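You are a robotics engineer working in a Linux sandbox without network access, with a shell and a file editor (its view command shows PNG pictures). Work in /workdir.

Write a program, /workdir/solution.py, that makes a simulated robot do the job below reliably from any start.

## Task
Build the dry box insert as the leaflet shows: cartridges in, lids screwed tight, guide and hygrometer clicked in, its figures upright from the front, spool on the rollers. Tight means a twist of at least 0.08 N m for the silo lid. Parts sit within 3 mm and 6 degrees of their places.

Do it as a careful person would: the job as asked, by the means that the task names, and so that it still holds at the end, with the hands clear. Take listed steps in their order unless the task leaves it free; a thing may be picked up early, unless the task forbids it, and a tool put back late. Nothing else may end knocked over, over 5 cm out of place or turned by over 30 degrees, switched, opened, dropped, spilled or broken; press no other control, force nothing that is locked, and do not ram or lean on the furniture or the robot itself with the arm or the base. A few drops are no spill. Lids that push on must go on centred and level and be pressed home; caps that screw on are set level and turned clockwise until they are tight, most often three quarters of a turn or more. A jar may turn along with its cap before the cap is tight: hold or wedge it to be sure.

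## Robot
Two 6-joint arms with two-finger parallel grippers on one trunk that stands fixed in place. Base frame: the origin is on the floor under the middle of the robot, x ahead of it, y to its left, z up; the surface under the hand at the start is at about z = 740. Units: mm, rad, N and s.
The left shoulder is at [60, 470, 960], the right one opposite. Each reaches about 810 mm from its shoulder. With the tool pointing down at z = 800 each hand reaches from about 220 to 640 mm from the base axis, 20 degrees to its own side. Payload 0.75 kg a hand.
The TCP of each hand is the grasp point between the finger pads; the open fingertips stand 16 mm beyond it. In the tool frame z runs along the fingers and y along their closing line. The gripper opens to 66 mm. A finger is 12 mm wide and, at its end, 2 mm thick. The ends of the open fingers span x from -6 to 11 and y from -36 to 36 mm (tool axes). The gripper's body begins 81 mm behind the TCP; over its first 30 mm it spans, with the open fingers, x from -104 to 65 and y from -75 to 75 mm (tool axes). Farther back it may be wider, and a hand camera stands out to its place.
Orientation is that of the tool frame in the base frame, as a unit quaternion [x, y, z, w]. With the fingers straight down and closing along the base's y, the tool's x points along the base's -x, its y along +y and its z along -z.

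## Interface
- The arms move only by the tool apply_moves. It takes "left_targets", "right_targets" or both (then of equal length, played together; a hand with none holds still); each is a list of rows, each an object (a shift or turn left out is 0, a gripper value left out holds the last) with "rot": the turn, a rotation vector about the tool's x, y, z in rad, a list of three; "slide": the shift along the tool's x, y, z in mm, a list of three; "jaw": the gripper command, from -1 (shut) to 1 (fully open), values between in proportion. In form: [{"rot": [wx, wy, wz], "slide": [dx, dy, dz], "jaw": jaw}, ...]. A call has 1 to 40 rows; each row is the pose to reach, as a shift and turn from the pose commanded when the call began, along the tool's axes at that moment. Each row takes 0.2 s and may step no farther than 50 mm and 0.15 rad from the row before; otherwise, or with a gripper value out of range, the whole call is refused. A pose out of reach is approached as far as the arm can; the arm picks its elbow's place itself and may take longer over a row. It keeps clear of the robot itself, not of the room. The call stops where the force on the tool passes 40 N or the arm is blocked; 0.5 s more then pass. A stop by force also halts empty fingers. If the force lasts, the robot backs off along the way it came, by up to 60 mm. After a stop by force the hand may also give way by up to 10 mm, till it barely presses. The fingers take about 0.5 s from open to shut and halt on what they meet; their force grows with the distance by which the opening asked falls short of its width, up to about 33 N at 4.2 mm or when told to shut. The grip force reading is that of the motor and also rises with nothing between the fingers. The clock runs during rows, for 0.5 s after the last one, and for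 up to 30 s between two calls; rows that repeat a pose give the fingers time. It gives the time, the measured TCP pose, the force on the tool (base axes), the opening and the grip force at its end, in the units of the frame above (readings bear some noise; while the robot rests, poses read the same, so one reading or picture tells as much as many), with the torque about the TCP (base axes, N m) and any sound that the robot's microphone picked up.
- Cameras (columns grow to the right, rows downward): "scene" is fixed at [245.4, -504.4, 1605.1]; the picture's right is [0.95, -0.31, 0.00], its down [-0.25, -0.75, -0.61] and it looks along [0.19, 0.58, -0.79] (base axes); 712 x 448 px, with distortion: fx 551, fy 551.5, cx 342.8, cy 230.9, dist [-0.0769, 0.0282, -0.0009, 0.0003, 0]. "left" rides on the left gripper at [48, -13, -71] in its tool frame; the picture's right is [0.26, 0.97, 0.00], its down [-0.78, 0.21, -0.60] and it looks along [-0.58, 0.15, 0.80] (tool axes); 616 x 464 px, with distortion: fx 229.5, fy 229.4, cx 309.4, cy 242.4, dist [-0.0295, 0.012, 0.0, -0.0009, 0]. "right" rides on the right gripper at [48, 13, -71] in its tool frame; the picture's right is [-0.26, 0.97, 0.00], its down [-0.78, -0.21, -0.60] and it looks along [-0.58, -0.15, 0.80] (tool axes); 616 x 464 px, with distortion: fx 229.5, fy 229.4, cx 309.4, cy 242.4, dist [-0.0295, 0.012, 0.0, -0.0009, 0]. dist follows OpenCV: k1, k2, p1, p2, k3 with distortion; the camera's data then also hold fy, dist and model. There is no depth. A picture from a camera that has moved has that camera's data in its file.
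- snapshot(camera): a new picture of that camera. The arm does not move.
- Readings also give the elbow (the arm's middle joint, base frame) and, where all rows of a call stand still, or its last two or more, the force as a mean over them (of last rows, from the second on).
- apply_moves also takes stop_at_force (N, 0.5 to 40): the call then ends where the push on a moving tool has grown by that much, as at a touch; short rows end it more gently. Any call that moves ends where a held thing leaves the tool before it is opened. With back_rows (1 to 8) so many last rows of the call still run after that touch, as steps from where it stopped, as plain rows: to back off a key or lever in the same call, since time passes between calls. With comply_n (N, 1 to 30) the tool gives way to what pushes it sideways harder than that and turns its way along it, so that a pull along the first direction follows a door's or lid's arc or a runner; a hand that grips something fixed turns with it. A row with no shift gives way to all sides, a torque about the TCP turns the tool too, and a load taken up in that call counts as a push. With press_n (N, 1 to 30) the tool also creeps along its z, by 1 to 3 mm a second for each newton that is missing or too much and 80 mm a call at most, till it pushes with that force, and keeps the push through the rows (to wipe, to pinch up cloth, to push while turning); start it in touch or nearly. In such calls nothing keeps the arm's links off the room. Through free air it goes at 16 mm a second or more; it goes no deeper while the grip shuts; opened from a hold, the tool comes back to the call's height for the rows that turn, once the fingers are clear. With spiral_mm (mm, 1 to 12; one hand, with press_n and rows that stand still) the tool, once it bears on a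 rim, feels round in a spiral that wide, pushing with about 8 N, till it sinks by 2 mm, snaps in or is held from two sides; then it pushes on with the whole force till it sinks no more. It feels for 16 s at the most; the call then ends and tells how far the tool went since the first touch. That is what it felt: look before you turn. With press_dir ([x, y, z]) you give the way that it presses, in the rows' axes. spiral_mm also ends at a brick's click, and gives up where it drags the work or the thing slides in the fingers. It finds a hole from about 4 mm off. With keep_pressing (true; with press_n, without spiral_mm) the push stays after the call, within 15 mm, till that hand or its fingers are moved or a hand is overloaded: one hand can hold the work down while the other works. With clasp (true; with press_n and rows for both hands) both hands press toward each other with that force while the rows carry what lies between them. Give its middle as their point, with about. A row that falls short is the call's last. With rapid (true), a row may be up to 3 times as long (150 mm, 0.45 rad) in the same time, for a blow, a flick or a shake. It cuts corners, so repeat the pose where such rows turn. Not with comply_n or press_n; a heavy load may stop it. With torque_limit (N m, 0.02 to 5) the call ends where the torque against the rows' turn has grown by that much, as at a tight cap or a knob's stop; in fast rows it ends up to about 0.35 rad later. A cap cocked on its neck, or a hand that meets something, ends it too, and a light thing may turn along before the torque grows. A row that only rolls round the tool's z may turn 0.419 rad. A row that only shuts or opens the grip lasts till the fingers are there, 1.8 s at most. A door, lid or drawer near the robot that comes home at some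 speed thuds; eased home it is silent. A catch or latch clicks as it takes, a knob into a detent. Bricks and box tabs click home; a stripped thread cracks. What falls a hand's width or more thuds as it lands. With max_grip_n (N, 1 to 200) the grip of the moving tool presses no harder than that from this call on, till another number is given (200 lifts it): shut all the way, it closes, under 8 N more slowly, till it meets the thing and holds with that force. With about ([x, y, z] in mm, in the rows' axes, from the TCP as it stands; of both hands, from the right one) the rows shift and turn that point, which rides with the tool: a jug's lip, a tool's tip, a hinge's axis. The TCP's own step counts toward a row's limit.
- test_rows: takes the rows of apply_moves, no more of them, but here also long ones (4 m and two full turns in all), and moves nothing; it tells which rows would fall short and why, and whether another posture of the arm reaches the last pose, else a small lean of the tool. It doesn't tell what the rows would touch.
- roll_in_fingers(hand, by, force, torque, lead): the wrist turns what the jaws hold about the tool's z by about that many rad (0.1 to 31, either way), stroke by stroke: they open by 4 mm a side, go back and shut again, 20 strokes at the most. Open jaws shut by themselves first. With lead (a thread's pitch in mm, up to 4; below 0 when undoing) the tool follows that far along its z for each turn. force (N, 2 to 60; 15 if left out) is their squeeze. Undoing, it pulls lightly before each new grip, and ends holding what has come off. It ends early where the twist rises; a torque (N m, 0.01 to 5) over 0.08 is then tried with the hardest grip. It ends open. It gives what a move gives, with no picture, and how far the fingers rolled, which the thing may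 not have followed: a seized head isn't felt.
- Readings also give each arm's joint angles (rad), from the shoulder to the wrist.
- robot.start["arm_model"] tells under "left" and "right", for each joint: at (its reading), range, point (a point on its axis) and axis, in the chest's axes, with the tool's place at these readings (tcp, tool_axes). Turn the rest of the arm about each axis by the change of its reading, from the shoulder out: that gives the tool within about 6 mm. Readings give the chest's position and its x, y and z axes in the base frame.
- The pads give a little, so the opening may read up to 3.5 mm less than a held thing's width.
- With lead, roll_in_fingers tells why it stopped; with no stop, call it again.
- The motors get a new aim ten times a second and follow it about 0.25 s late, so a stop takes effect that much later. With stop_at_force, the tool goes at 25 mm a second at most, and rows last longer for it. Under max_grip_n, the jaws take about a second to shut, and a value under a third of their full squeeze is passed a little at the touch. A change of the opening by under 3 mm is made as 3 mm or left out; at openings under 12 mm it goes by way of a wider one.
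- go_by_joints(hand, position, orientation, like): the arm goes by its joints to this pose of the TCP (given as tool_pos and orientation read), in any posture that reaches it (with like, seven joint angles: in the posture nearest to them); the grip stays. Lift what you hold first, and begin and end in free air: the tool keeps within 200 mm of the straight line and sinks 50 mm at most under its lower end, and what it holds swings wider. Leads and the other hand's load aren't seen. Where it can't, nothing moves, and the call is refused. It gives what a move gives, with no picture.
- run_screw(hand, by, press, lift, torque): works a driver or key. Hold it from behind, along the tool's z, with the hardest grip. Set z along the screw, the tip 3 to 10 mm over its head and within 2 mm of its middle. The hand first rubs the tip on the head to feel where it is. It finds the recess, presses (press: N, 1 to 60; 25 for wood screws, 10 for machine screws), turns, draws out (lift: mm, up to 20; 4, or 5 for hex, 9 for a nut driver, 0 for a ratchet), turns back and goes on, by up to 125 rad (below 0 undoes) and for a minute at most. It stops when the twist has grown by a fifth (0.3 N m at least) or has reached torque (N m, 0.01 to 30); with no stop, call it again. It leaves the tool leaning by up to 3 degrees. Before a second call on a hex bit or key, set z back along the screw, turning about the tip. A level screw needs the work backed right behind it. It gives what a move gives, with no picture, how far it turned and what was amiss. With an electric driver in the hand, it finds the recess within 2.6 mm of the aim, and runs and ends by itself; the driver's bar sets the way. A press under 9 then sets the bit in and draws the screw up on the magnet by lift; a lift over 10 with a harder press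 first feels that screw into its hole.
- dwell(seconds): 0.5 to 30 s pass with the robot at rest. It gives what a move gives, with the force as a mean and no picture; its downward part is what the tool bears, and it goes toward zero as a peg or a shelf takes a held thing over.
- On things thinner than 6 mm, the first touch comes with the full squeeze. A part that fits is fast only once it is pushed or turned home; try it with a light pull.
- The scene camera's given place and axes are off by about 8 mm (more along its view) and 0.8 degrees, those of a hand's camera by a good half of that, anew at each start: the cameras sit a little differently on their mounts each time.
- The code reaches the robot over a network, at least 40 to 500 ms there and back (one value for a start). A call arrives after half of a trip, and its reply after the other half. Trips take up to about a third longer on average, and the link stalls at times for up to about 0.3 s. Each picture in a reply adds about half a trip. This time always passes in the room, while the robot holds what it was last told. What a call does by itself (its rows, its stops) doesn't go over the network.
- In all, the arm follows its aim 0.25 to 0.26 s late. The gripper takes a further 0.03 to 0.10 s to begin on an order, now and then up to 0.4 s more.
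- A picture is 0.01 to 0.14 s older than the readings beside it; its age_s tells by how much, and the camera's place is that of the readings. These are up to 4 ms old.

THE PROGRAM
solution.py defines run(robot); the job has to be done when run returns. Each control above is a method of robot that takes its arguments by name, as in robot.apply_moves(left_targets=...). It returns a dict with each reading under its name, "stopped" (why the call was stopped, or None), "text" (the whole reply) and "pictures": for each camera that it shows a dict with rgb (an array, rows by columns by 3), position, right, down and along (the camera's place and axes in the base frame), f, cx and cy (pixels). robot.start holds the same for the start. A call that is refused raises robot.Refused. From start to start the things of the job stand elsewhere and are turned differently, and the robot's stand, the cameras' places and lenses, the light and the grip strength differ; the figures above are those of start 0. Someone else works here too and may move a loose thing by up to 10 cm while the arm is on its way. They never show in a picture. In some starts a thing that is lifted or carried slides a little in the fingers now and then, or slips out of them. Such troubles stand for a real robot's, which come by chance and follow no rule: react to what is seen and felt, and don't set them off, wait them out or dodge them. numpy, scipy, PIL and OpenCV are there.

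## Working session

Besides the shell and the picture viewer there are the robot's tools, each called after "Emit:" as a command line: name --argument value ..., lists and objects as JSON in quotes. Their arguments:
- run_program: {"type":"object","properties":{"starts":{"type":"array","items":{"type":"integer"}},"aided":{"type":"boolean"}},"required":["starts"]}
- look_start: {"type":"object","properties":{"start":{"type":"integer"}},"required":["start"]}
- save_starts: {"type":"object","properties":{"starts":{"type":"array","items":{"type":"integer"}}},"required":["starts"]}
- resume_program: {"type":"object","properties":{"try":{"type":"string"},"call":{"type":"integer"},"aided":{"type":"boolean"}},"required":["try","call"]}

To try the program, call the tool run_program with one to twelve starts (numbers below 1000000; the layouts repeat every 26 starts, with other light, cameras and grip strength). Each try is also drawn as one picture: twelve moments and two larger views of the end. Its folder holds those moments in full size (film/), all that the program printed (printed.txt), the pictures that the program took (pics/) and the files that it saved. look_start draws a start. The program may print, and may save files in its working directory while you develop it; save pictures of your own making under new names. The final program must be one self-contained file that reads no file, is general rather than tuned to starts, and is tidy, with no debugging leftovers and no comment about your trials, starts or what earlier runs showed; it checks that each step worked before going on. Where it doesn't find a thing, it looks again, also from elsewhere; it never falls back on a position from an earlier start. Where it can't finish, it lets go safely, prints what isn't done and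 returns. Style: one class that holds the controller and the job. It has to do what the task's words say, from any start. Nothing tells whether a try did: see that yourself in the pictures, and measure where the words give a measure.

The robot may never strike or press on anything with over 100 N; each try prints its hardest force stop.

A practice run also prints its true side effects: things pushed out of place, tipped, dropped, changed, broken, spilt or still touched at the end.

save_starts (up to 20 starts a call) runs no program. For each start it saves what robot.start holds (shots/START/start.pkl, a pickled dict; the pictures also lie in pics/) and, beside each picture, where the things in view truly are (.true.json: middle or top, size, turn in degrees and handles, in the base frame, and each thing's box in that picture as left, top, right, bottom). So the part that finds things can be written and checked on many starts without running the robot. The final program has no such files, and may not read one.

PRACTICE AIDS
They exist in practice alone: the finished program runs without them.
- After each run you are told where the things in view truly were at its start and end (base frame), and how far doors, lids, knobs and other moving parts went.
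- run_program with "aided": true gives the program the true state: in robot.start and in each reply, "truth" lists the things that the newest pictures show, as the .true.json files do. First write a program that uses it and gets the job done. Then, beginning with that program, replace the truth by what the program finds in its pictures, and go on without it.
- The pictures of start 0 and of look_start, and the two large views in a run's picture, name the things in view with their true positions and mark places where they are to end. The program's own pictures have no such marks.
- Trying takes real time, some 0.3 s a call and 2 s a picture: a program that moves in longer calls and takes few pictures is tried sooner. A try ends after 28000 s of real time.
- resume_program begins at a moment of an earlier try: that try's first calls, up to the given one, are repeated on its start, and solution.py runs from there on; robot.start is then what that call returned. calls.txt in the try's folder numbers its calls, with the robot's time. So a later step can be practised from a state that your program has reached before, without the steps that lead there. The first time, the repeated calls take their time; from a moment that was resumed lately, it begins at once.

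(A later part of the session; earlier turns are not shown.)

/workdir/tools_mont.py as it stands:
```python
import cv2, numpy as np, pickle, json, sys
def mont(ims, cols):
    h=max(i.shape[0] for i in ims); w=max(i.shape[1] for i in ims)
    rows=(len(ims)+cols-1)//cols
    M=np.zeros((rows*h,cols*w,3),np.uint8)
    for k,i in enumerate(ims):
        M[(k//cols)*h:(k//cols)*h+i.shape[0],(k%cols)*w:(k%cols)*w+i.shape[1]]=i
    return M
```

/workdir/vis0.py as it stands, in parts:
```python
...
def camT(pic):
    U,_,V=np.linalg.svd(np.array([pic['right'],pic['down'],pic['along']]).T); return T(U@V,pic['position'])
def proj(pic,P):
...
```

View /workdir/v/a.png

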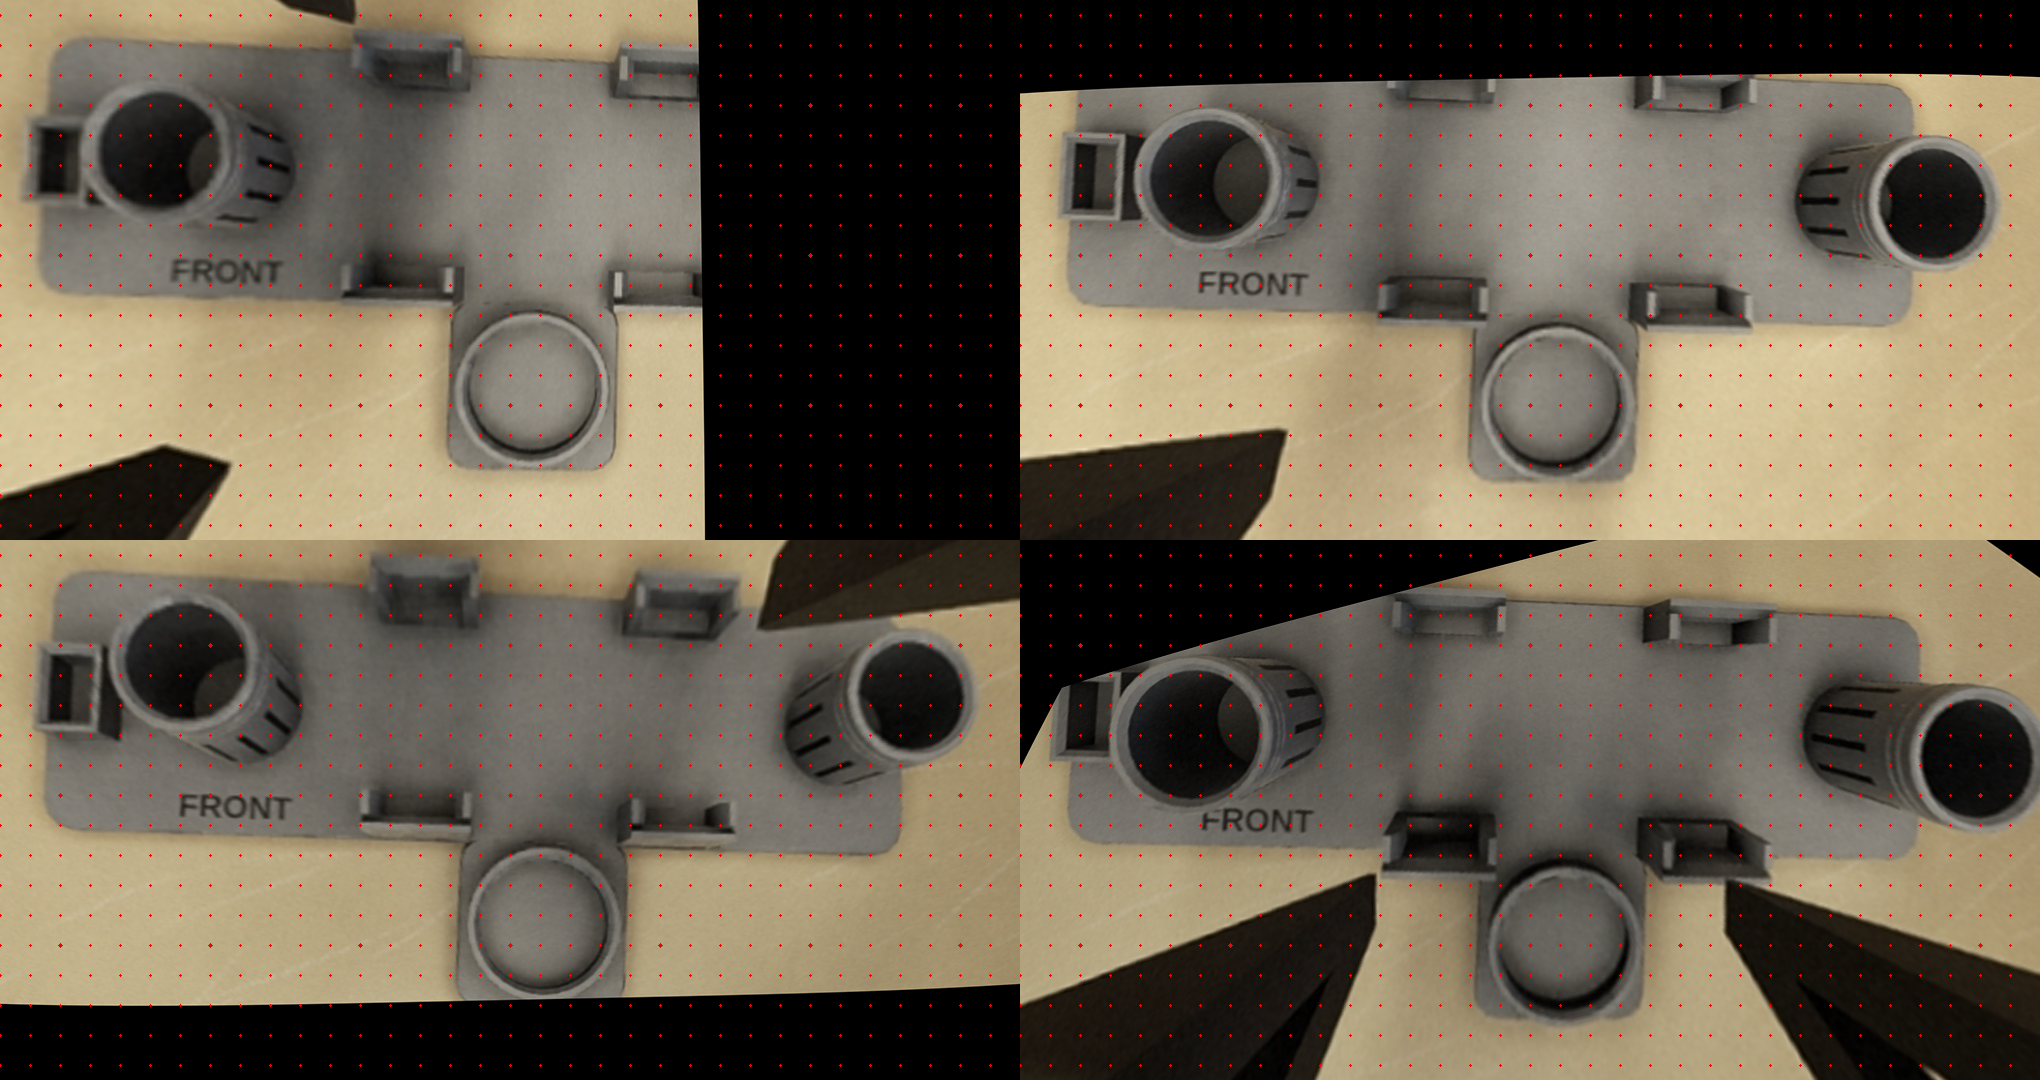

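```bash
cd /workdir; python3 -c "
from vis0 import *
L=pickle.load(open('runs/005_start13/log.pkl','rb'))
def crop(i,x,y,r=55,s=4):
    im=cv2.rotate(L[i]['pic']['rgb'][...,::-1],cv2.ROTATE_180); im=cv2.copyMakeBorder(im,r,r,r,r,0)
    c=im[y:y+2*r,x:x+2*r].astype(np.float32); c=np.clip(c/np.percentile(c,99)*255,0,255).astype(np.uint8)
    return cv2.resize(c,None,fx=s,fy=s,interpolation=cv2.INTER_CUBIC)
ims=[crop(6,485,375),crop(17,190,330),crop(17,340,385),crop(16,125,360),crop(13,388,375),crop(16,325,322),crop(7,290,245),crop(21,345,160),crop(22,330,340),crop(15,50,220),crop(25,300,295),crop(22,170,240)]
cv2.imwrite('v/a.png',mont(ims,4))
"

```

```text
(no output)
```

View /workdir/v/a.png

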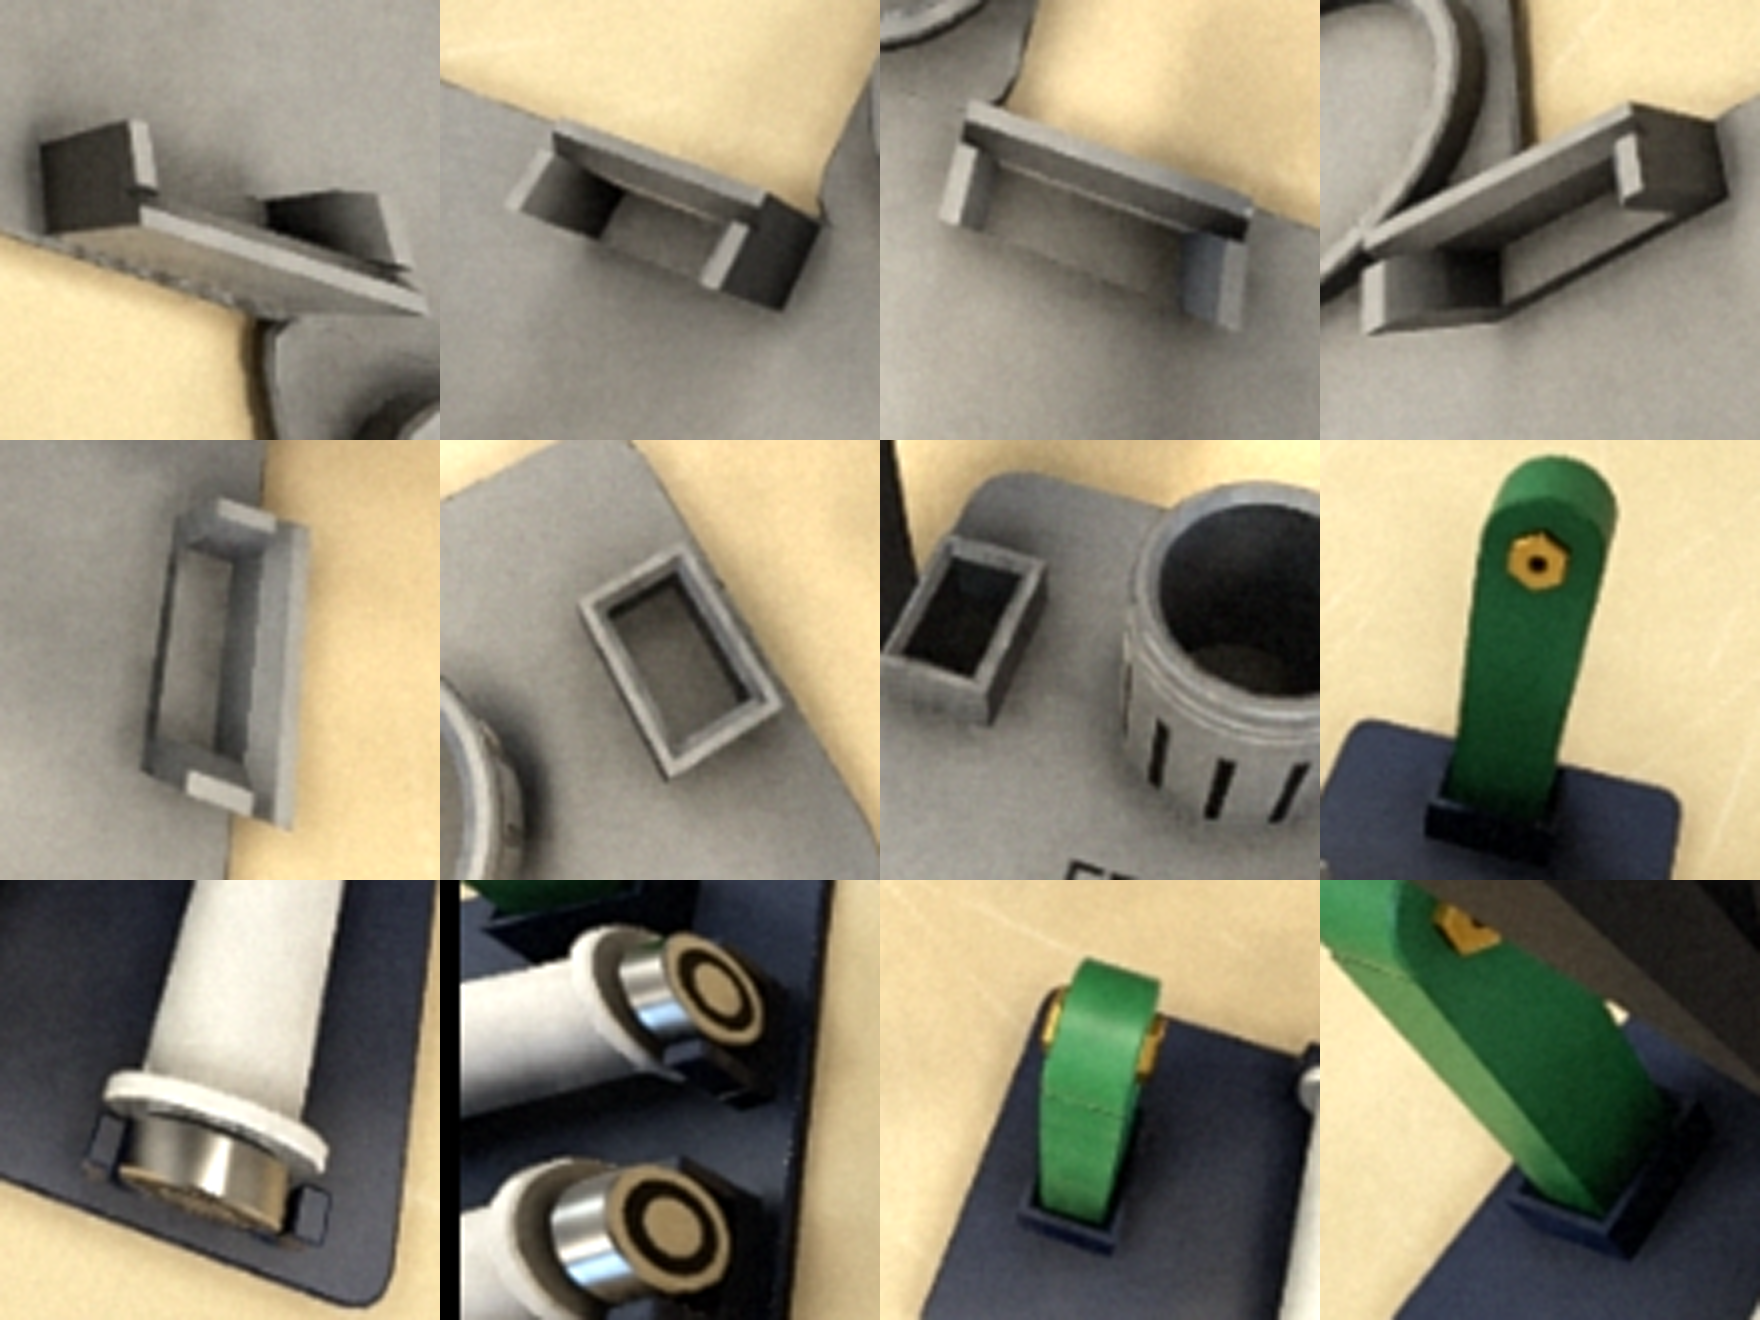

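```bash
cd /workdir; mkdir -p src; cat > src/a_geom.py <<'E'
import cv2
import numpy as np
from scipy.spatial import ConvexHull
from scipy.spatial.transform import Rotation

EX, EY, EZ = np.eye(3)


# ---------------------------------------------------------------- poses

def unit(v):
    v = np.asarray(v, float)
    return v / np.maximum(np.linalg.norm(v, axis=-1, keepdims=True), 1e-12)


def rot(vector):
    return cv2.Rodrigues(np.asarray(vector, float))[0]


def rot_vector(matrix):
    return Rotation.from_matrix(matrix).as_rotvec()


def pose(position=(0, 0, 0), axes=None):
    m = np.eye(4)
    m[:3, 3] = position
    if axes is not None:
        m[:3, :3] = axes
    return m


def flat(x, y, z, yaw=0.0):
    return pose((x, y, z), rot(EZ * yaw))


def inverse(m):
    return pose(-m[:3, :3].T @ m[:3, 3], m[:3, :3].T)


def carry(m, points):
    return np.asarray(points, float) @ m[:3, :3].T + m[:3, 3]


def nudge(step):
    """The pose of a small step: a shift (mm) and a rotation vector."""
    return pose(step[:3], rot(step[3:]))


def gap(a, b):
    """The step from pose a to pose b, in a's axes."""
    d = inverse(a) @ b
    return np.r_[d[:3, 3], rot_vector(d[:3, :3])]


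def wrap(angle):
    return (angle + np.pi) % (2 * np.pi) - np.pi


def heading(v):
    return float(np.arctan2(v[1], v[0]))


def level(yaw):
    return np.array([np.cos(yaw), np.sin(yaw), 0.0])


def between(a, b):
    """The smallest rotation that turns direction a into direction b."""
    axis = np.cross(a, b)
    return rot(unit(axis) * np.arctan2(np.linalg.norm(axis), np.dot(a, b)))

E
cat > src/b_shape.py <<'E'

# ---------------------------------------------------------------- shapes
# A shape is a dict. Its "edges" are rows of: a point, the normals of the two faces that meet there,
# and two colour weights. The first weight is high on the part where the edge is an outline, the
# second is high on the first face where both faces show. "tubes" and "blocks" are its solids.

NONE = np.zeros(3)
LIGHT = np.ones(3) / 3
BLUISH = np.array([-0.7, 0.0, 0.7])
PALE = np.array([0.0, 0.0, 1.0])
ORANGE = np.array([1.0, -1.0, -0.1])
GREEN = np.array([-1.0, 1.1, -0.1])


def edge_rows(points, first, second, outline, crease):
    points = np.asarray(points, float)
    return np.hstack([np.broadcast_to(np.asarray(v, float), points.shape)
                      for v in (points, first, second, outline, crease)])


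def line(a, b, count, first, second, outline=NONE, crease=NONE):
    along = (np.arange(count)[:, None] + 0.5) / count
    return edge_rows(np.add(a, along * np.subtract(b, a)), first, second, outline, crease)


def arc(centre, radius, count, up=1, out=1, outline=NONE, crease=NONE, span=(0, 360)):
    angle = np.radians(span[0] + (span[1] - span[0]) * (np.arange(count) + 0.5) / count)
    radial = np.c_[np.cos(angle), np.sin(angle), np.zeros(count)]
    return edge_rows(np.add(centre, radius * radial), EZ * up, radial * out, outline, crease)


def oblong(x0, x1, y0, y1, z, counts, out=1, outline=NONE, crease=NONE):
    sides = (((x0, y0), (x1, y0), -EY), ((x1, y0), (x1, y1), EX),
             ((x1, y1), (x0, y1), EY), ((x0, y1), (x0, y0), -EX))
    return np.vstack([line((*a, z), (*b, z), counts[k % 2], EZ, normal * out, outline, crease)
                      for k, (a, b, normal) in enumerate(sides)])


def block(xs, ys, zs):
    return np.array([(x, y, z) for x in xs for y in ys for z in zs], float)


def shape(edges, tubes=(), blocks=(), sides=()):
    """tubes: (x, y, bore radius, radius, bottom, top), along z; blocks: corners of convex solids;
    sides: (x, y, radius, bottom, top, count, weight) of cylinders whose outline is to be used."""
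    hulls = [np.unique(ConvexHull(b).equations.round(6), axis=0) for b in blocks]
    most = max([len(h) for h in hulls], default=1)
    planes = np.array([np.resize(h, (most, 4)) for h in hulls]).reshape(-1, most, 4)
    return {"edges": np.vstack(edges), "tubes": np.array(tubes, float).reshape(-1, 6),
            "blocks": list(blocks), "planes": planes, "sides": sides}


def edges_from(form, eye):
    """The shape's edge rows, with the outlines of its cylinders as seen from the eye."""
    rows = [form["edges"]]
    for x, y, radius, z0, z1, count, weight in form["sides"]:
        to_eye = eye[:2] - (x, y)
        spread = np.arccos(min(radius / max(np.linalg.norm(to_eye), 1e-6), 1.0))
        for side in (-1, 1):
            out = level(heading(to_eye) + side * spread)
            foot = np.array([x, y, 0.0]) + radius * out
            facing = side * np.cross(out, EZ)
            rows.append(line(foot + z0 * EZ, foot + z1 * EZ, count, facing, out, weight, weight))
    return np.vstack(rows)


def hidden(form, eye, points, swell=-0.3):
    """Which points lie behind the shape's solids (grown by swell), seen from the eye."""
    way = points - eye
    out = np.zeros(len(points), bool)
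    with np.errstate(divide="ignore", invalid="ignore"):
        if len(form["planes"]):
            normals = form["planes"][..., :3]
            start = normals @ eye + form["planes"][..., 3] - swell
            rate = np.einsum("nk,bpk->nbp", way, normals)
            at = -start / np.where(np.abs(rate) < 1e-9, 1e-9, rate)
            enter = np.where(rate < -1e-9, at, 0).max(2)
            leave = np.where(rate < -1e-9, 1, at).min(2)
            out |= (np.maximum(enter, 0) < np.minimum(leave, 1)).any(1)
        for x, y, bore, radius, z0, z1 in form["tubes"]:
            ends = (np.array([[z0 - swell], [z1 + swell]]) - eye[2]) / way[:, 2]
            off = eye[:2] - (x, y)
            a, b = (way[:, :2] ** 2).sum(1), way[:, :2] @ off
            root = np.sqrt(b * b - a * (off @ off - (radius + swell) ** 2))
            enter = np.maximum(np.maximum(ends.min(0), 0), (-b - root) / a)
            leave = np.minimum(np.minimum(ends.max(0), 1), (-b + root) / a)
            widest = np.maximum(*[a * t * t + 2 * b * t + off @ off for t in (enter, leave)])
            out |= (enter < leave) & (widest > max(bore - swell, 0) ** 2 * (bore > 0))
    return out

E
cat > src/c_fit.py <<'E'

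# ---------------------------------------------------------------- pictures

def project(view, points):
    """Pixels of points given in the camera's axes."""
    z = np.maximum(points[..., 2], 1e-3)
    x, y = points[..., 0] / z, points[..., 1] / z
    k1, k2, p1, p2, k3 = view["dist"]
    r = np.minimum(x * x + y * y, 3.5)
    gain = 1 + r * (k1 + r * (k2 + r * k3))
    return np.stack([view["f"] * (x * gain + 2 * p1 * x * y + p2 * (r + 2 * x * x)) + view["cx"],
                     view["fy"] * (y * gain + p1 * (r + 2 * y * y) + 2 * p2 * x * y) + view["cy"]], -1)


def sight(view, pixels):
    """Directions, in the camera's axes, in which pixels look."""
    matrix = np.array([[view["f"], 0, view["cx"]], [0, view["fy"], view["cy"]], [0, 0, 1.0]])
    plain = cv2.undistortPoints(np.asarray(pixels, float).reshape(-1, 1, 2), matrix, view["dist"])
    return np.c_[plain.reshape(-1, 2), np.ones(len(plain))]


def sample(image, pixels):
    grid = pixels.astype(np.float32).reshape(len(pixels), -1, 2)
    values = cv2.remap(image, grid[..., 0], grid[..., 1], cv2.INTER_LINEAR, borderMode=cv2.BORDER_REPLICATE)
    return values.reshape(pixels.shape[:-1] + image.shape[2:])


def make_view(picture):
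    axes = np.array([picture["right"], picture["down"], picture["along"]], float).T
    left, _, right = np.linalg.svd(axes)
    view = {key: float(picture[key]) for key in ("f", "fy", "cx", "cy")}
    view.update(dist=np.array(picture["dist"], float), given=pose(picture["position"], left @ right), cover=[],
                image=cv2.GaussianBlur(np.asarray(picture["rgb"], np.float32), (0, 0), 0.6))
    return view


def shown_edges(view, form, place, cover=(), border=3):
    """The edges of a shape at a place (camera's axes) that show: their row numbers, points,
    directions along them and toward their high side, and colour weights."""
    eye = inverse(place)[:3, 3]
    rows = edges_from(form, eye)
    points, first, second = rows[:, :3], rows[:, 3:6], rows[:, 6:9]
    look = unit(eye - points)
    face1, face2 = (first * look).sum(1), (second * look).sum(1)
    weights = np.where(((face1 > 0) & (face2 > 0))[:, None], rows[:, 12:], rows[:, 9:12])
    high = np.where((face1 > 0)[:, None], -second, -first)
    seen = carry(place, points)
    pixels = project(view, seen)
    size = view["image"].shape[1::-1]
    keep = (np.maximum(face1, face2) > 0.06) & weights.any(1) & (seen[:, 2] > 10)
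    keep &= (pixels > border).all(1) & (pixels < np.subtract(size, border + 1)).all(1)
    index = np.flatnonzero(keep)
    index = index[~hidden(form, eye, points[index])]
    for other, other_place, swell in [*view["cover"], *cover]:
        back = inverse(other_place)
        index = index[~hidden(other, back[:3, 3], carry(back, seen[index]), swell)]
    return index, points[index], np.cross(first, second)[index], high[index], weights[index]


def edge_normals(view, place, points, along, high):
    pixels = project(view, carry(place, points))
    tangent = unit(project(view, carry(place, points + 0.1 * along)) - pixels)
    normal = np.c_[-tangent[:, 1], tangent[:, 0]]
    side = ((project(view, carry(place, points + 0.1 * high)) - pixels) * normal).sum(1)
    return pixels, normal * np.where(side < 0, -1, 1)[:, None]


def seek_edges(view, pixels, normal, weights, reach):
    """For each edge point, the offset along its normal of the likeliest step in colour, and its height."""
    offsets = np.arange(-reach - 1.5, reach + 1.6, 0.5)
    tangent = np.c_[-normal[:, 1], normal[:, 0]]
    grid = (pixels[:, None, None] + offsets[:, None, None] * normal[:, None, None]
            + np.array([-1.0, 0.0, 1.0])[:, None] * tangent[:, None, None])
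    profile = np.einsum("nosc,nc->no", sample(view["image"], grid), weights) / 3
    slope = (profile[:, 4:] + profile[:, 3:-1] - profile[:, 1:-3] - profile[:, :-4]) / 3
    offsets = offsets[2:-2]
    middle = slope[:, 1:-1]
    peaks = np.where((middle >= slope[:, :-2]) & (middle > slope[:, 2:]), np.maximum(middle, 0), 0)
    best = (np.sqrt(peaks) * np.exp(-0.5 * (offsets[1:-1] / reach) ** 2)).argmax(1)
    row = np.arange(len(best))
    before, top, after = slope[row, best], slope[row, best + 1], slope[row, best + 2]
    shift = np.clip(0.5 * (before - after) / np.minimum(before - 2 * top + after, -1e-6), -1, 1)
    return offsets[best + 1] + 0.5 * shift, peaks[row, best]


def pixel_rates(view, place, points, normal):
    """How far each edge point moves along its normal for a small step of the shape, in its own axes."""
    seen = carry(place, points)
    slant = np.c_[normal, -(normal * seen[:, :2]).sum(1) / seen[:, 2]] * (view["f"] / seen[:, 2:])
    slant = slant @ place[:3, :3]
    return np.c_[slant, np.cross(points, slant)]


def fit_shape(view, form, start, doubt, cover=(), reaches=(8, 6, 4, 3, 2, 2), prior=None):
    """Draws a shape onto the picture's edges. doubt holds the deviations (mm, rad; in the shape's axes)
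    of the prior place, or their covariance. Gives a dict: place, the share and count of the shown
    edge points that were met, and the information that they hold on a step of the shape."""
    doubt = np.asarray(doubt, float)
    stiffness = np.linalg.inv(doubt) if doubt.ndim == 2 else np.diag(1 / doubt ** 2)
    prior = start if prior is None else prior
    place = start
    for reach in reaches:
        _, points, along, high, weights = shown_edges(view, form, place, cover)
        if len(points) < 8:
            return {"place": start, "share": 0.0, "count": 0, "shown": len(points), "info": np.zeros((6, 6))}
        pixels, normal = edge_normals(view, place, points, along, high)
        offset, height = seek_edges(view, pixels, normal, weights, reach)
        found = pixels + offset[:, None] * normal
        trust = np.clip((height - 1.0) / 5.0, 0, 1)
        for scale in (0.5 * reach, 0.3 * reach, 0.2 * reach):
            miss = ((found - project(view, carry(place, points))) * normal).sum(1)
            weight = trust / (1 + (miss / max(scale, 0.6)) ** 2) ** 2
            rates = pixel_rates(view, place, points, normal)
            info = rates.T @ (rates * weight[:, None])
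            place = place @ nudge(np.linalg.solve(info + stiffness,
                                                  rates.T @ (weight * miss) + stiffness @ gap(place, prior)))
    met = (np.abs(miss) < 1.0) & (height > 2.0)
    return {"place": place, "share": float(met.mean()), "count": int(met.sum()), "shown": len(met), "info": info}


def slide_shape(view, form, place, reach, cover=()):
    """Coarse search: turns the place about the camera to where, within reach pixels, the edges agree best."""
    _, points, along, high, weights = shown_edges(view, form, place, cover)
    if len(points) < 8:
        return place, 0.0
    pick = slice(None, None, max(1, len(points) // 200))
    pixels, normal = edge_normals(view, place, points[pick], along[pick], high[pick])
    if "soft" not in view:
        view["soft"] = cv2.GaussianBlur(view["image"], (0, 0), 1.2)
    steps = np.arange(-reach, reach + 1, 2.0)
    shifts = np.stack(np.meshgrid(steps, steps), -1).reshape(-1, 2)
    at = pixels[:, None] + shifts
    rise = sample(view["soft"], at + 1.5 * normal[:, None]) - sample(view["soft"], at - 1.5 * normal[:, None])
    score = np.tanh(np.einsum("nsc,nc->ns", rise, weights[pick]) / 15).mean(0)
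    best = (score - 0.03 * (shifts ** 2).sum(1) / reach ** 2).argmax()
    a, b = unit(sight(view, [pixels.mean(0), pixels.mean(0) + shifts[best]]))
    return pose(axes=between(a, b)) @ place, float(score[best])

E
cat > dev.py <<'E'
import pickle, json, sys, os, time, glob
import numpy as np, cv2
from tools_mont import mont
np.set_printoptions(precision=2,suppress=True,linewidth=200)
for _f in ('a_geom','b_shape','c_fit'): exec(open(f'/workdir/src/{_f}.py').read())
def draw(view,items,s=2,crop=None,flip=True):
    im=cv2.resize(np.clip(view['image'][...,::-1],0,255).astype(np.uint8),None,fx=s,fy=s,interpolation=cv2.INTER_CUBIC)
    for it in items:
        form,place=it[:2]; cover=it[2] if len(it)>2 else ()
        _,P,A,H,W=shown_edges(view,form,place,cover)
        if len(P)==0: continue
        px,n=edge_normals(view,place,P,A,H); off,hh=seek_edges(view,px,n,W,2)
        for p,o,h in zip(px,off,hh):
            cv2.circle(im,(int((p[0]+.5)*s),int((p[1]+.5)*s)),1,(0,255,0) if abs(o)<1 and h>2 else (0,0,255),-1)
    if crop is not None:
        x,y,r=[int(v) for v in crop]; im=cv2.copyMakeBorder(im,r*s,r*s,r*s,r*s,0)[max(0,y*s):max(0,y*s)+2*r*s,max(0,x*s):max(0,x*s)+2*r*s]
    return cv2.rotate(im,cv2.ROTATE_180) if flip else im
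def refine_dims(make,D,obs,keys,iters=4,reaches=(4,3,2,2),prior=3.0,verbose=True):
    """obs: list of dict(view,place,doubt,cover). joint refinement of dims and poses"""
    D=dict(D); D0=dict(D)
    for it in range(iters):
        form=make(D); forms=[make({**D,k:D[k]+0.05}) for k in keys]
        H=np.eye(len(keys))/prior**2; g=np.array([D0[k]-D[k] for k in keys])/prior**2; sh=[]
        reach=reaches[min(it,len(reaches)-1)]
        for o in obs:
            v=o['view']; f=fit_shape(v,form,o['place'],o['doubt'],o.get('cover',()),(reach+1,reach,2),prior=o.get('prior')); o['place']=C=f['place']; sh.append(f['share'])
            idx,P,A,Hh,W=shown_edges(v,form,C,o.get('cover',()))
            if len(idx)<8: continue
            px,n=edge_normals(v,C,P,A,Hh); off,hh=seek_edges(v,px,n,W,reach)
            w=np.clip((hh-1)/5,0,1)/(1+(off/(0.5*reach))**2)**2
            eye=inverse(C)[:3,3]
            Jd=np.array([((project(v,carry(C,edges_from(fm,eye)[idx,:3]))-px)*n).sum(1)/0.05 for fm in forms]).T
            Jp=pixel_rates(v,C,P,n); App=Jp.T@(Jp*w[:,None])+np.diag(1/np.asarray(o['doubt'],float)**2); Adp=Jd.T@(Jp*w[:,None])
            gp=Jp.T@(w*off)+(gap(C,o['prior'])/np.asarray(o['doubt'],float)**2 if 'prior' in o else 0)
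            H+=Jd.T@(Jd*w[:,None])-Adp@np.linalg.solve(App,Adp.T); g+=Jd.T@(w*off)-Adp@np.linalg.solve(App,gp)
        d=np.linalg.solve(H,g)
        for k,x in zip(keys,d): D[k]+=x
        if verbose: print(it,'share %.2f'%np.mean(sh),'maxstep %.2f'%np.abs(d).max())
    sd=np.sqrt(np.diag(np.linalg.inv(H)))
    print(' '.join(f'{k}={D[k]:.2f}({s:.2f})' for k,s in zip(keys,sd)))
    return D
E
cat > m_chassis.py <<'E'
from dev import *
D=dict(xl=-155,xr=128,w=42,t=3,cr=10,tw=27.5,ty=-96,tr=8,sx=100,sri=17,sro=20.5,sh=45,srb=20,ry=-69,rri=21.5,rro=24.5,rh=11,px=42,pw=17,pyi=37.5,pyo=40.5,ph=20,cyi=30,ch=24,cxi=14,gx=-138,gw=9.5,gl=13.5,gh=19,gwi=6.5,gli=10.5,ghi=18)
def make(D):
    g=type('o',(),D); E=[]
    for z,up,o,c in((g.t,1,BLUISH,LIGHT),(0,-1,-LIGHT,NONE)):
        for a,b,n,k in [((g.xl+g.cr,g.w),(g.xr-g.cr,g.w),EY,70),((g.xl+g.cr,-g.w),(-g.tw-2,-g.w),-EY,32),((g.tw+2,-g.w),(g.xr-g.cr,-g.w),-EY,25),((g.xl,-g.w+g.cr),(g.xl,g.w-g.cr),-EX,20),((g.xr,-g.w+g.cr),(g.xr,g.w-g.cr),EX,20),
            ((-g.tw,-g.w-6),(-g.tw,g.ty+g.tr),-EX,12),((g.tw,-g.w-6),(g.tw,g.ty+g.tr),EX,12),((-g.tw+g.tr,g.ty),(g.tw-g.tr,g.ty),-EY,12)]:
            E.append(line((*a,z),(*b,z),k,EZ*up,n,o,c))
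        for x,y,r,a in[(g.xr-g.cr,g.w-g.cr,g.cr,0),(g.xl+g.cr,g.w-g.cr,g.cr,90),(g.xl+g.cr,g.cr-g.w,g.cr,180),(g.xr-g.cr,g.cr-g.w,g.cr,270),(g.tr-g.tw,g.ty+g.tr,g.tr,180),(g.tw-g.tr,g.ty+g.tr,g.tr,270)]:
            E.append(arc((x,y,z),r,5,up,1,o,c,(a,a+90)))
    tubes=[];sides=[];blocks=[block((g.xl+3,g.xr-3),(-g.w,g.w),(0,g.t)),block((-g.tw,g.tw),(g.ty+2,0),(0,g.t))]
    for s in(-1,1):
        E.append(arc((s*g.sx,0,g.sh),g.sri,48,1,-1,LIGHT,LIGHT)); E.append(arc((s*g.sx,0,g.sh),g.sro,48,1,1,PALE,LIGHT))
        tubes.append((s*g.sx,0,g.sri,g.srb,0,g.sh))
        for t in(-1,1):
            x0,x1=s*g.px-g.pw,s*g.px+g.pw
            E.append(oblong(x0,x1,*sorted((t*g.pyi,t*g.pyo)),g.ph,(12,1),1,LIGHT,LIGHT))
            blocks.append(block((x0,x1),(t*g.pyi,t*g.pyo),(0,g.ph)))
            for u in(-1,1):
                xs=sorted((s*g.px+u*g.cxi,s*g.px+u*g.pw)); ys=sorted((t*g.cyi,t*g.pyi))
                E.append(oblong(*xs,*ys,g.ch,(1,3),1,LIGHT,LIGHT)); blocks.append(block(xs,ys,(0,g.ch)))
    E.append(arc((0,g.ry,g.rh),g.rri,60,1,-1,LIGHT,LIGHT)); E.append(arc((0,g.ry,g.rh),g.rro,60,1,1,LIGHT,LIGHT)); tubes.append((0,g.ry,g.rri,g.rro,0,g.rh))
    E.append(oblong(g.gx-g.gw,g.gx+g.gw,-g.gl,g.gl,g.gh,(7,10),1,LIGHT,LIGHT)); E.append(oblong(g.gx-g.gwi,g.gx+g.gwi,-g.gli,g.gli,g.ghi,(6,9),-1,LIGHT,LIGHT))
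    for s in(-1,1):
        blocks.append(block((g.gx+s*g.gwi,g.gx+s*g.gw),(-g.gl,g.gl),(0,g.ghi))); blocks.append(block((g.gx-g.gw,g.gx+g.gw),(s*g.gli,s*g.gl),(0,g.ghi)))
    return shape(E,tubes,blocks,sides)
def finger_cover(h,op=66):
    out=[]
    for s in(-1,1):
        pts=np.array([(x,s*(op/2+y),z) for x,y,z in[(-6,0,16),(6,0,16),(-6,3,16),(6,3,16),(-20,0,-60),(20,0,-60),(-22,45,-60),(22,45,-60)]],float)
        out.append(shape([np.zeros((0,15))],blocks=[pts]))
    return out
if __name__=='__main__':
    L=pickle.load(open('runs/005_start13/log.pkl','rb'))
    W=flat(417,109,740,np.radians(-166))@pose((13.5,27,0)); form=make(D); obs=[]
    for i in range(19):
        v=make_view(L[i]['pic']); r=L[i]['read']; tool=pose(r['left_tool_pos'],Rotation.from_quat(r['left_orientation']).as_matrix())
        v['cover']=[(f,inverse(v['given'])@tool,4) for f in finger_cover('left')]
        C=inverse(v['given'])@W; t=time.time()
        C,sc=slide_shape(v,form,C,30)
        f=fit_shape(v,form,C,[20,20,20,.1,.1,.1],reaches=(10,8,8,6,6,4,4,3,2)); print(i,round(sc,2),f['share'],f['count'],gap(inverse(v['given'])@W,f['place'])*[1,1,1,57,57,57],time.time()-t)
        obs.append(dict(view=v,place=f['place'],doubt=[20,20,20,.1,.1,.1],i=i))
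    D=refine_dims(make,D,obs,[k for k in D if k not in('xl','xr','srb')],8,(4,4,3,3,2))
    pickle.dump((D,[o['place'] for o in obs]),open('chassis.pkl','wb'))
    form=make(D)
    cv2.imwrite('v/a.png',mont([draw(obs[i]['view'],[(form,obs[i]['place'])],2)[280:] for i in(3,10,13,16)],2))
E
python3 m_chassis.py
```

```text
0 0.32 0.4885057471264368 255 [-3.29 -1.65 -2.01 -0.72  3.26 -1.63] 0.09083318710327148
1 0.27 0.49606299212598426 252 [-5.54 -1.88 -4.74 -2.86  5.59 -1.1 ] 0.06999516487121582
2 0.3 0.5955678670360111 215 [-4.75 -4.52 -4.07 -2.67  3.02 -1.68] 0.08577919006347656
3 0.2 0.5078809106830122 290 [-4.03 -5.53 -3.08 -2.72  5.05 -1.81] 0.08898162841796875
4 0.2 0.48148148148148145 325 [-2.77 -1.45 -1.33 -2.58  5.61 -0.78] 0.08667588233947754
5 0.23 0.4834782608695652 278 [ 1.67 -2.36 -3.13  1.28  2.17 -2.26] 0.08411264419555664
6 0.36 0.5309446254071661 163 [-3.29 -2.81  5.18 -0.69 -3.92 -1.42] 0.07654905319213867
7 0.2 0.4444444444444444 168 [10.39 -4.33 -0.75 -5.61 -3.52 -3.01] 0.07088518142700195
8 0.15 0.5257009345794392 225 [ 2.84 -1.24 -2.59 -2.66  4.66 -1.68] 0.08666276931762695
9 0.37 0.5915119363395226 223 [ 6.12 -0.13 -2.23 -2.33  2.9  -2.59] 0.09449529647827148
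10 0.19 0.503690036900369 273 [ 2.08  2.23 -2.09 -4.54  5.51 -1.64] 0.08436346054077148
11 0.24 0.48623853211009177 265 [ 3.94  5.94  3.59 -1.62  2.99 -2.51] 0.09148454666137695
12 0.2 0.5279850746268657 283 [-5.26  5.36 -2.89 -2.11  5.51 -2.31] 0.08550667762756348
13 0.25 0.5511221945137157 221 [-1.26  1.48 -1.18 -2.14  3.27 -2.16] 0.07000350952148438
14 0.28 0.43859649122807015 175 [-2.   -1.55 -4.89 -3.38  5.39 -2.1 ] 0.0893092155456543
15 0.28 0.4049586776859504 98 [ 4.52 -7.02  3.06  0.37 -5.67 -3.68] 0.05389976501464844
16 0.24 0.44883720930232557 193 [-5.81 -3.73 -6.14 -3.78  3.65 -0.13] 0.08198285102844238
17 0.31 0.5184135977337111 183 [ 2.   -4.35 -4.51 -3.52  3.72 -2.39] 0.0691232681274414
18 0.18 0.47018739352640543 276 [-0.3  -5.09 -3.33 -2.33  2.68 -2.22] 0.08440136909484863
0 share 0.50 maxstep 0.97
1 share 0.54 maxstep 0.64
2 share 0.57 maxstep 0.46
3 share 0.59 maxstep 0.44
4 share 0.61 maxstep 0.54
5 share 0.62 maxstep 0.40
6 share 0.62 maxstep 0.26
7 share 0.62 maxstep 0.17
w=42.11(0.05) t=4.06(0.18) cr=10.70(0.40) tw=28.03(0.05) ty=-96.37(0.11) tr=8.67(0.26) sx=99.86(0.11) sri=16.66(0.03) sro=19.75(0.04) sh=45.31(0.19) ry=-68.44(0.07) rri=22.33(0.03) rro=24.60(0.04) rh=11.37(0.17) px=40.31(0.06) pw=16.19(0.05) pyi=37.76(0.06) pyo=40.05(0.08) ph=20.39(0.20) cyi=29.46(0.08) ch=26.63(0.19) cxi=13.81(0.05) gx=-140.21(0.18) gw=9.50(0.15) gl=13.41(0.10) gh=16.59(0.34) gwi=6.47(0.12) gli=10.54(0.10) ghi=16.93(0.39)
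```

View /workdir/v/a.png

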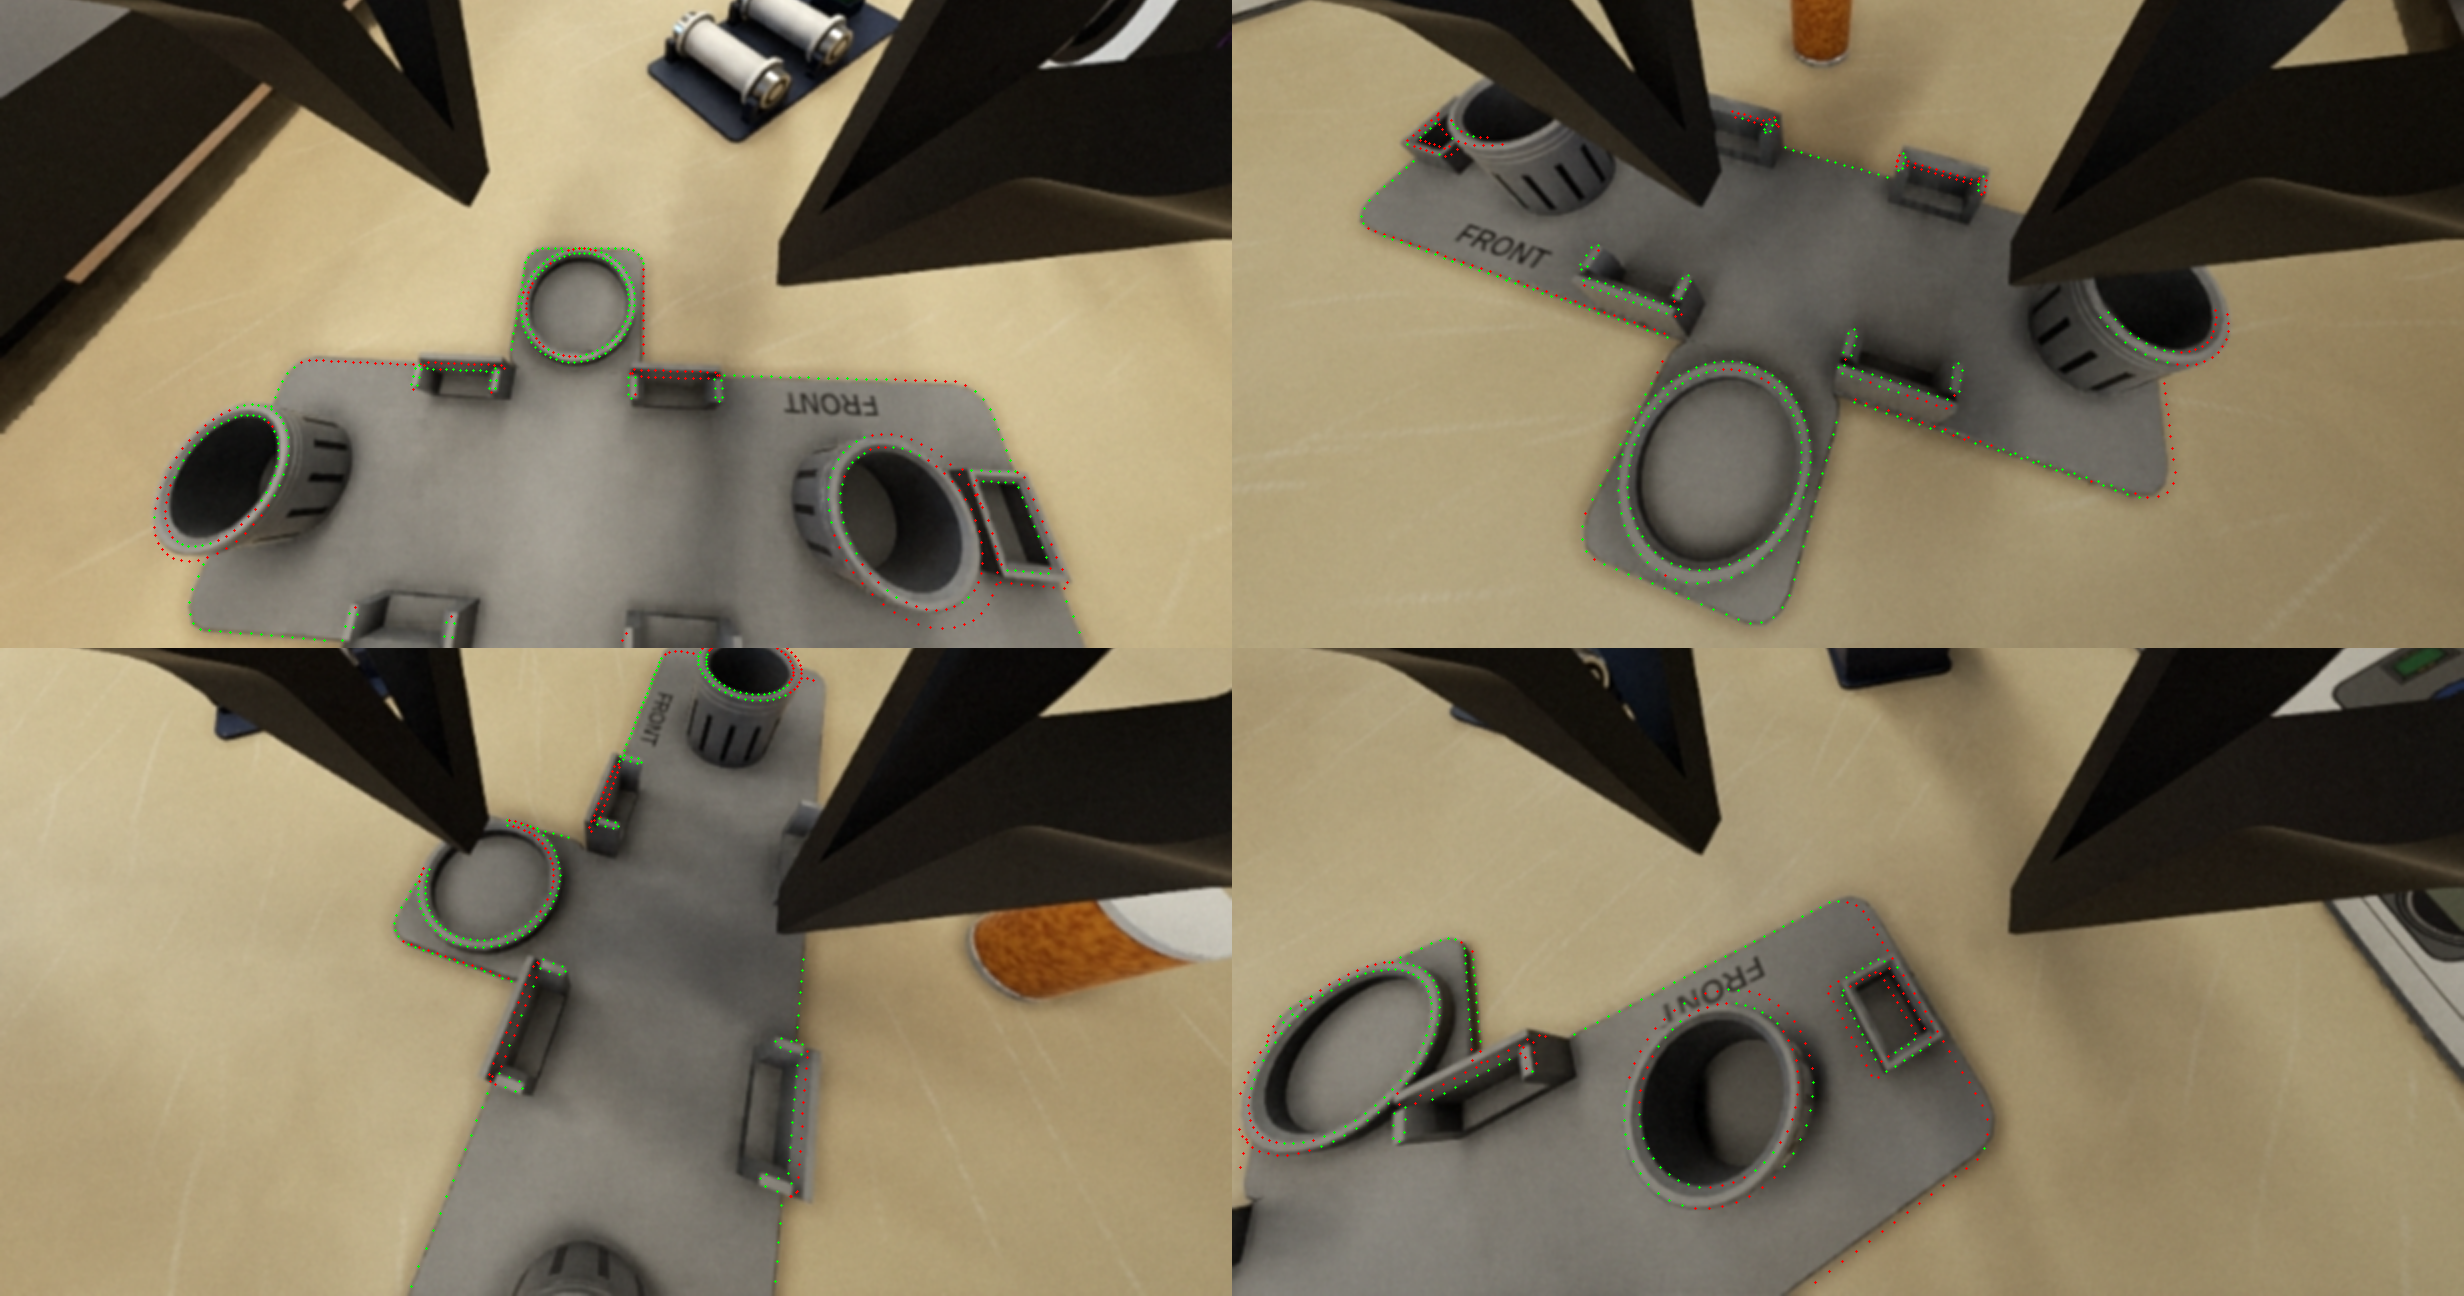

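```bash
cd /workdir; sed -i 's/^D=dict(xl=-155.*/D=dict(xl=-157,L=283,w=42,t=4,cr=10,tw=28,ty=-96,tr=8,sx=98,sri=16.7,sro=19.7,sh=45,srb=20,ry=-68,rri=22.3,rro=24.6,rh=11.5,px=40,pw=16.2,pyi=37.5,pyo=40,ph=26,cyi=29.5,ch=26,cxi=13.8,gx=-141,gw=9.5,gl=13.4,gh=18,gwi=6.5,gli=10.5,ghi=16.5)/; s/g=type(.o.,(),D); E=\[\]/g=type("o",(),D); g.xr=g.xl+g.L; E=[]/; s/not in(.xl.,.xr.,.srb.)\],8,(4,4,3,3,2))/not in("L","srb")],12,(6,6,5,4,4,3,3,2))/; s/reaches=(10,8,8,6,6,4,4,3,2)); print.*/reaches=(10,8,8,6,6))/' m_chassis.py; cat >> m_chassis.py <<'E'
    for o in obs: print(o['i'],round(fit_shape(o['view'],form,o['place'],o['doubt'],reaches=(2,))['share'],2),gap(inverse(o['view']['given'])@W,o['place'])*[1,1,1,57,57,57])
E
sed -i 's/mont(\[draw(obs\[i\]\[.view.\],\[(form,obs\[i\]\[.place.\])\],2)\[280:\] for i in(3,10,13,16)\],2)/mont([draw(obs[i]["view"],[(form,obs[i]["place"])],2)[380:] for i in(3,16)],1)/' m_chassis.py; python3 m_chassis.py
```

```text
0 share 0.60 maxstep 2.28
1 share 0.66 maxstep 1.51
2 share 0.72 maxstep 0.77
3 share 0.74 maxstep 0.29
4 share 0.78 maxstep 0.17
5 share 0.79 maxstep 0.15
6 share 0.80 maxstep 0.08
7 share 0.80 maxstep 0.13
8 share 0.80 maxstep 0.07
9 share 0.80 maxstep 0.04
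10 share 0.80 maxstep 0.02
11 share 0.79 maxstep 0.01
xl=-160.03(0.07) w=41.89(0.03) t=4.29(0.17) cr=10.84(0.22) tw=27.95(0.04) ty=-95.94(0.07) tr=8.72(0.23) sx=98.97(0.06) sri=15.35(0.02) sro=18.50(0.03) sh=43.76(0.16) ry=-68.04(0.05) rri=22.24(0.03) rro=24.44(0.03) rh=11.99(0.16) px=39.99(0.04) pw=16.02(0.04) pyi=38.91(0.04) pyo=41.01(0.05) ph=27.16(0.17) cyi=29.16(0.07) ch=27.13(0.17) cxi=13.69(0.04) gx=-146.08(0.10) gw=9.39(0.08) gl=13.40(0.07) gh=16.94(0.23) gwi=6.29(0.06) gli=10.30(0.07) ghi=15.39(0.21)
0 0.78 [-3.21 -1.51 -3.02 -1.94  3.26 -1.54]
1 0.82 [-4.17 -2.38 -3.9  -2.12  3.11 -1.69]
2 0.85 [-4.48 -4.83 -4.52 -2.11  2.82 -1.83]
3 0.81 [-3.31 -6.43 -3.97 -1.97  2.6  -1.96]
4 0.76 [-1.24 -1.76 -1.93 -1.63  3.4  -1.57]
5 0.7 [ 0.3  -2.85 -1.4  -1.37  3.25 -1.82]
6 0.9 [ 2.8  -2.83 -9.48 -2.26  3.06 -1.05]
7 0.85 [ 3.6  -2.36 -7.56 -1.97  3.11 -1.56]
8 0.79 [ 3.93 -0.99 -4.18 -1.75  3.05 -2.03]
9 0.75 [ 5.96  0.08 -3.87 -1.69  2.98 -2.44]
10 0.75 [ 2.69  2.15 -0.27 -1.49  3.25 -2.27]
11 0.72 [ 3.47  5.87  3.25 -1.11  3.33 -2.56]
12 0.75 [-0.46  5.42  2.23 -1.42  2.96 -2.65]
13 0.73 [-1.55  1.16 -1.09 -1.79  2.91 -2.3 ]
14 0.81 [-1.8  -2.   -4.75 -2.31  2.88 -1.86]
15 0.86 [-1.63 -3.7  -7.76 -2.6   2.78 -1.37]
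16 0.88 [-2.12 -5.77 -8.27 -2.61  2.55 -1.09]
17 0.8 [ 2.39 -4.67 -3.74 -1.65  2.33 -2.53]
18 0.78 [-0.7  -4.44 -2.56 -1.73  2.58 -2.22]
```

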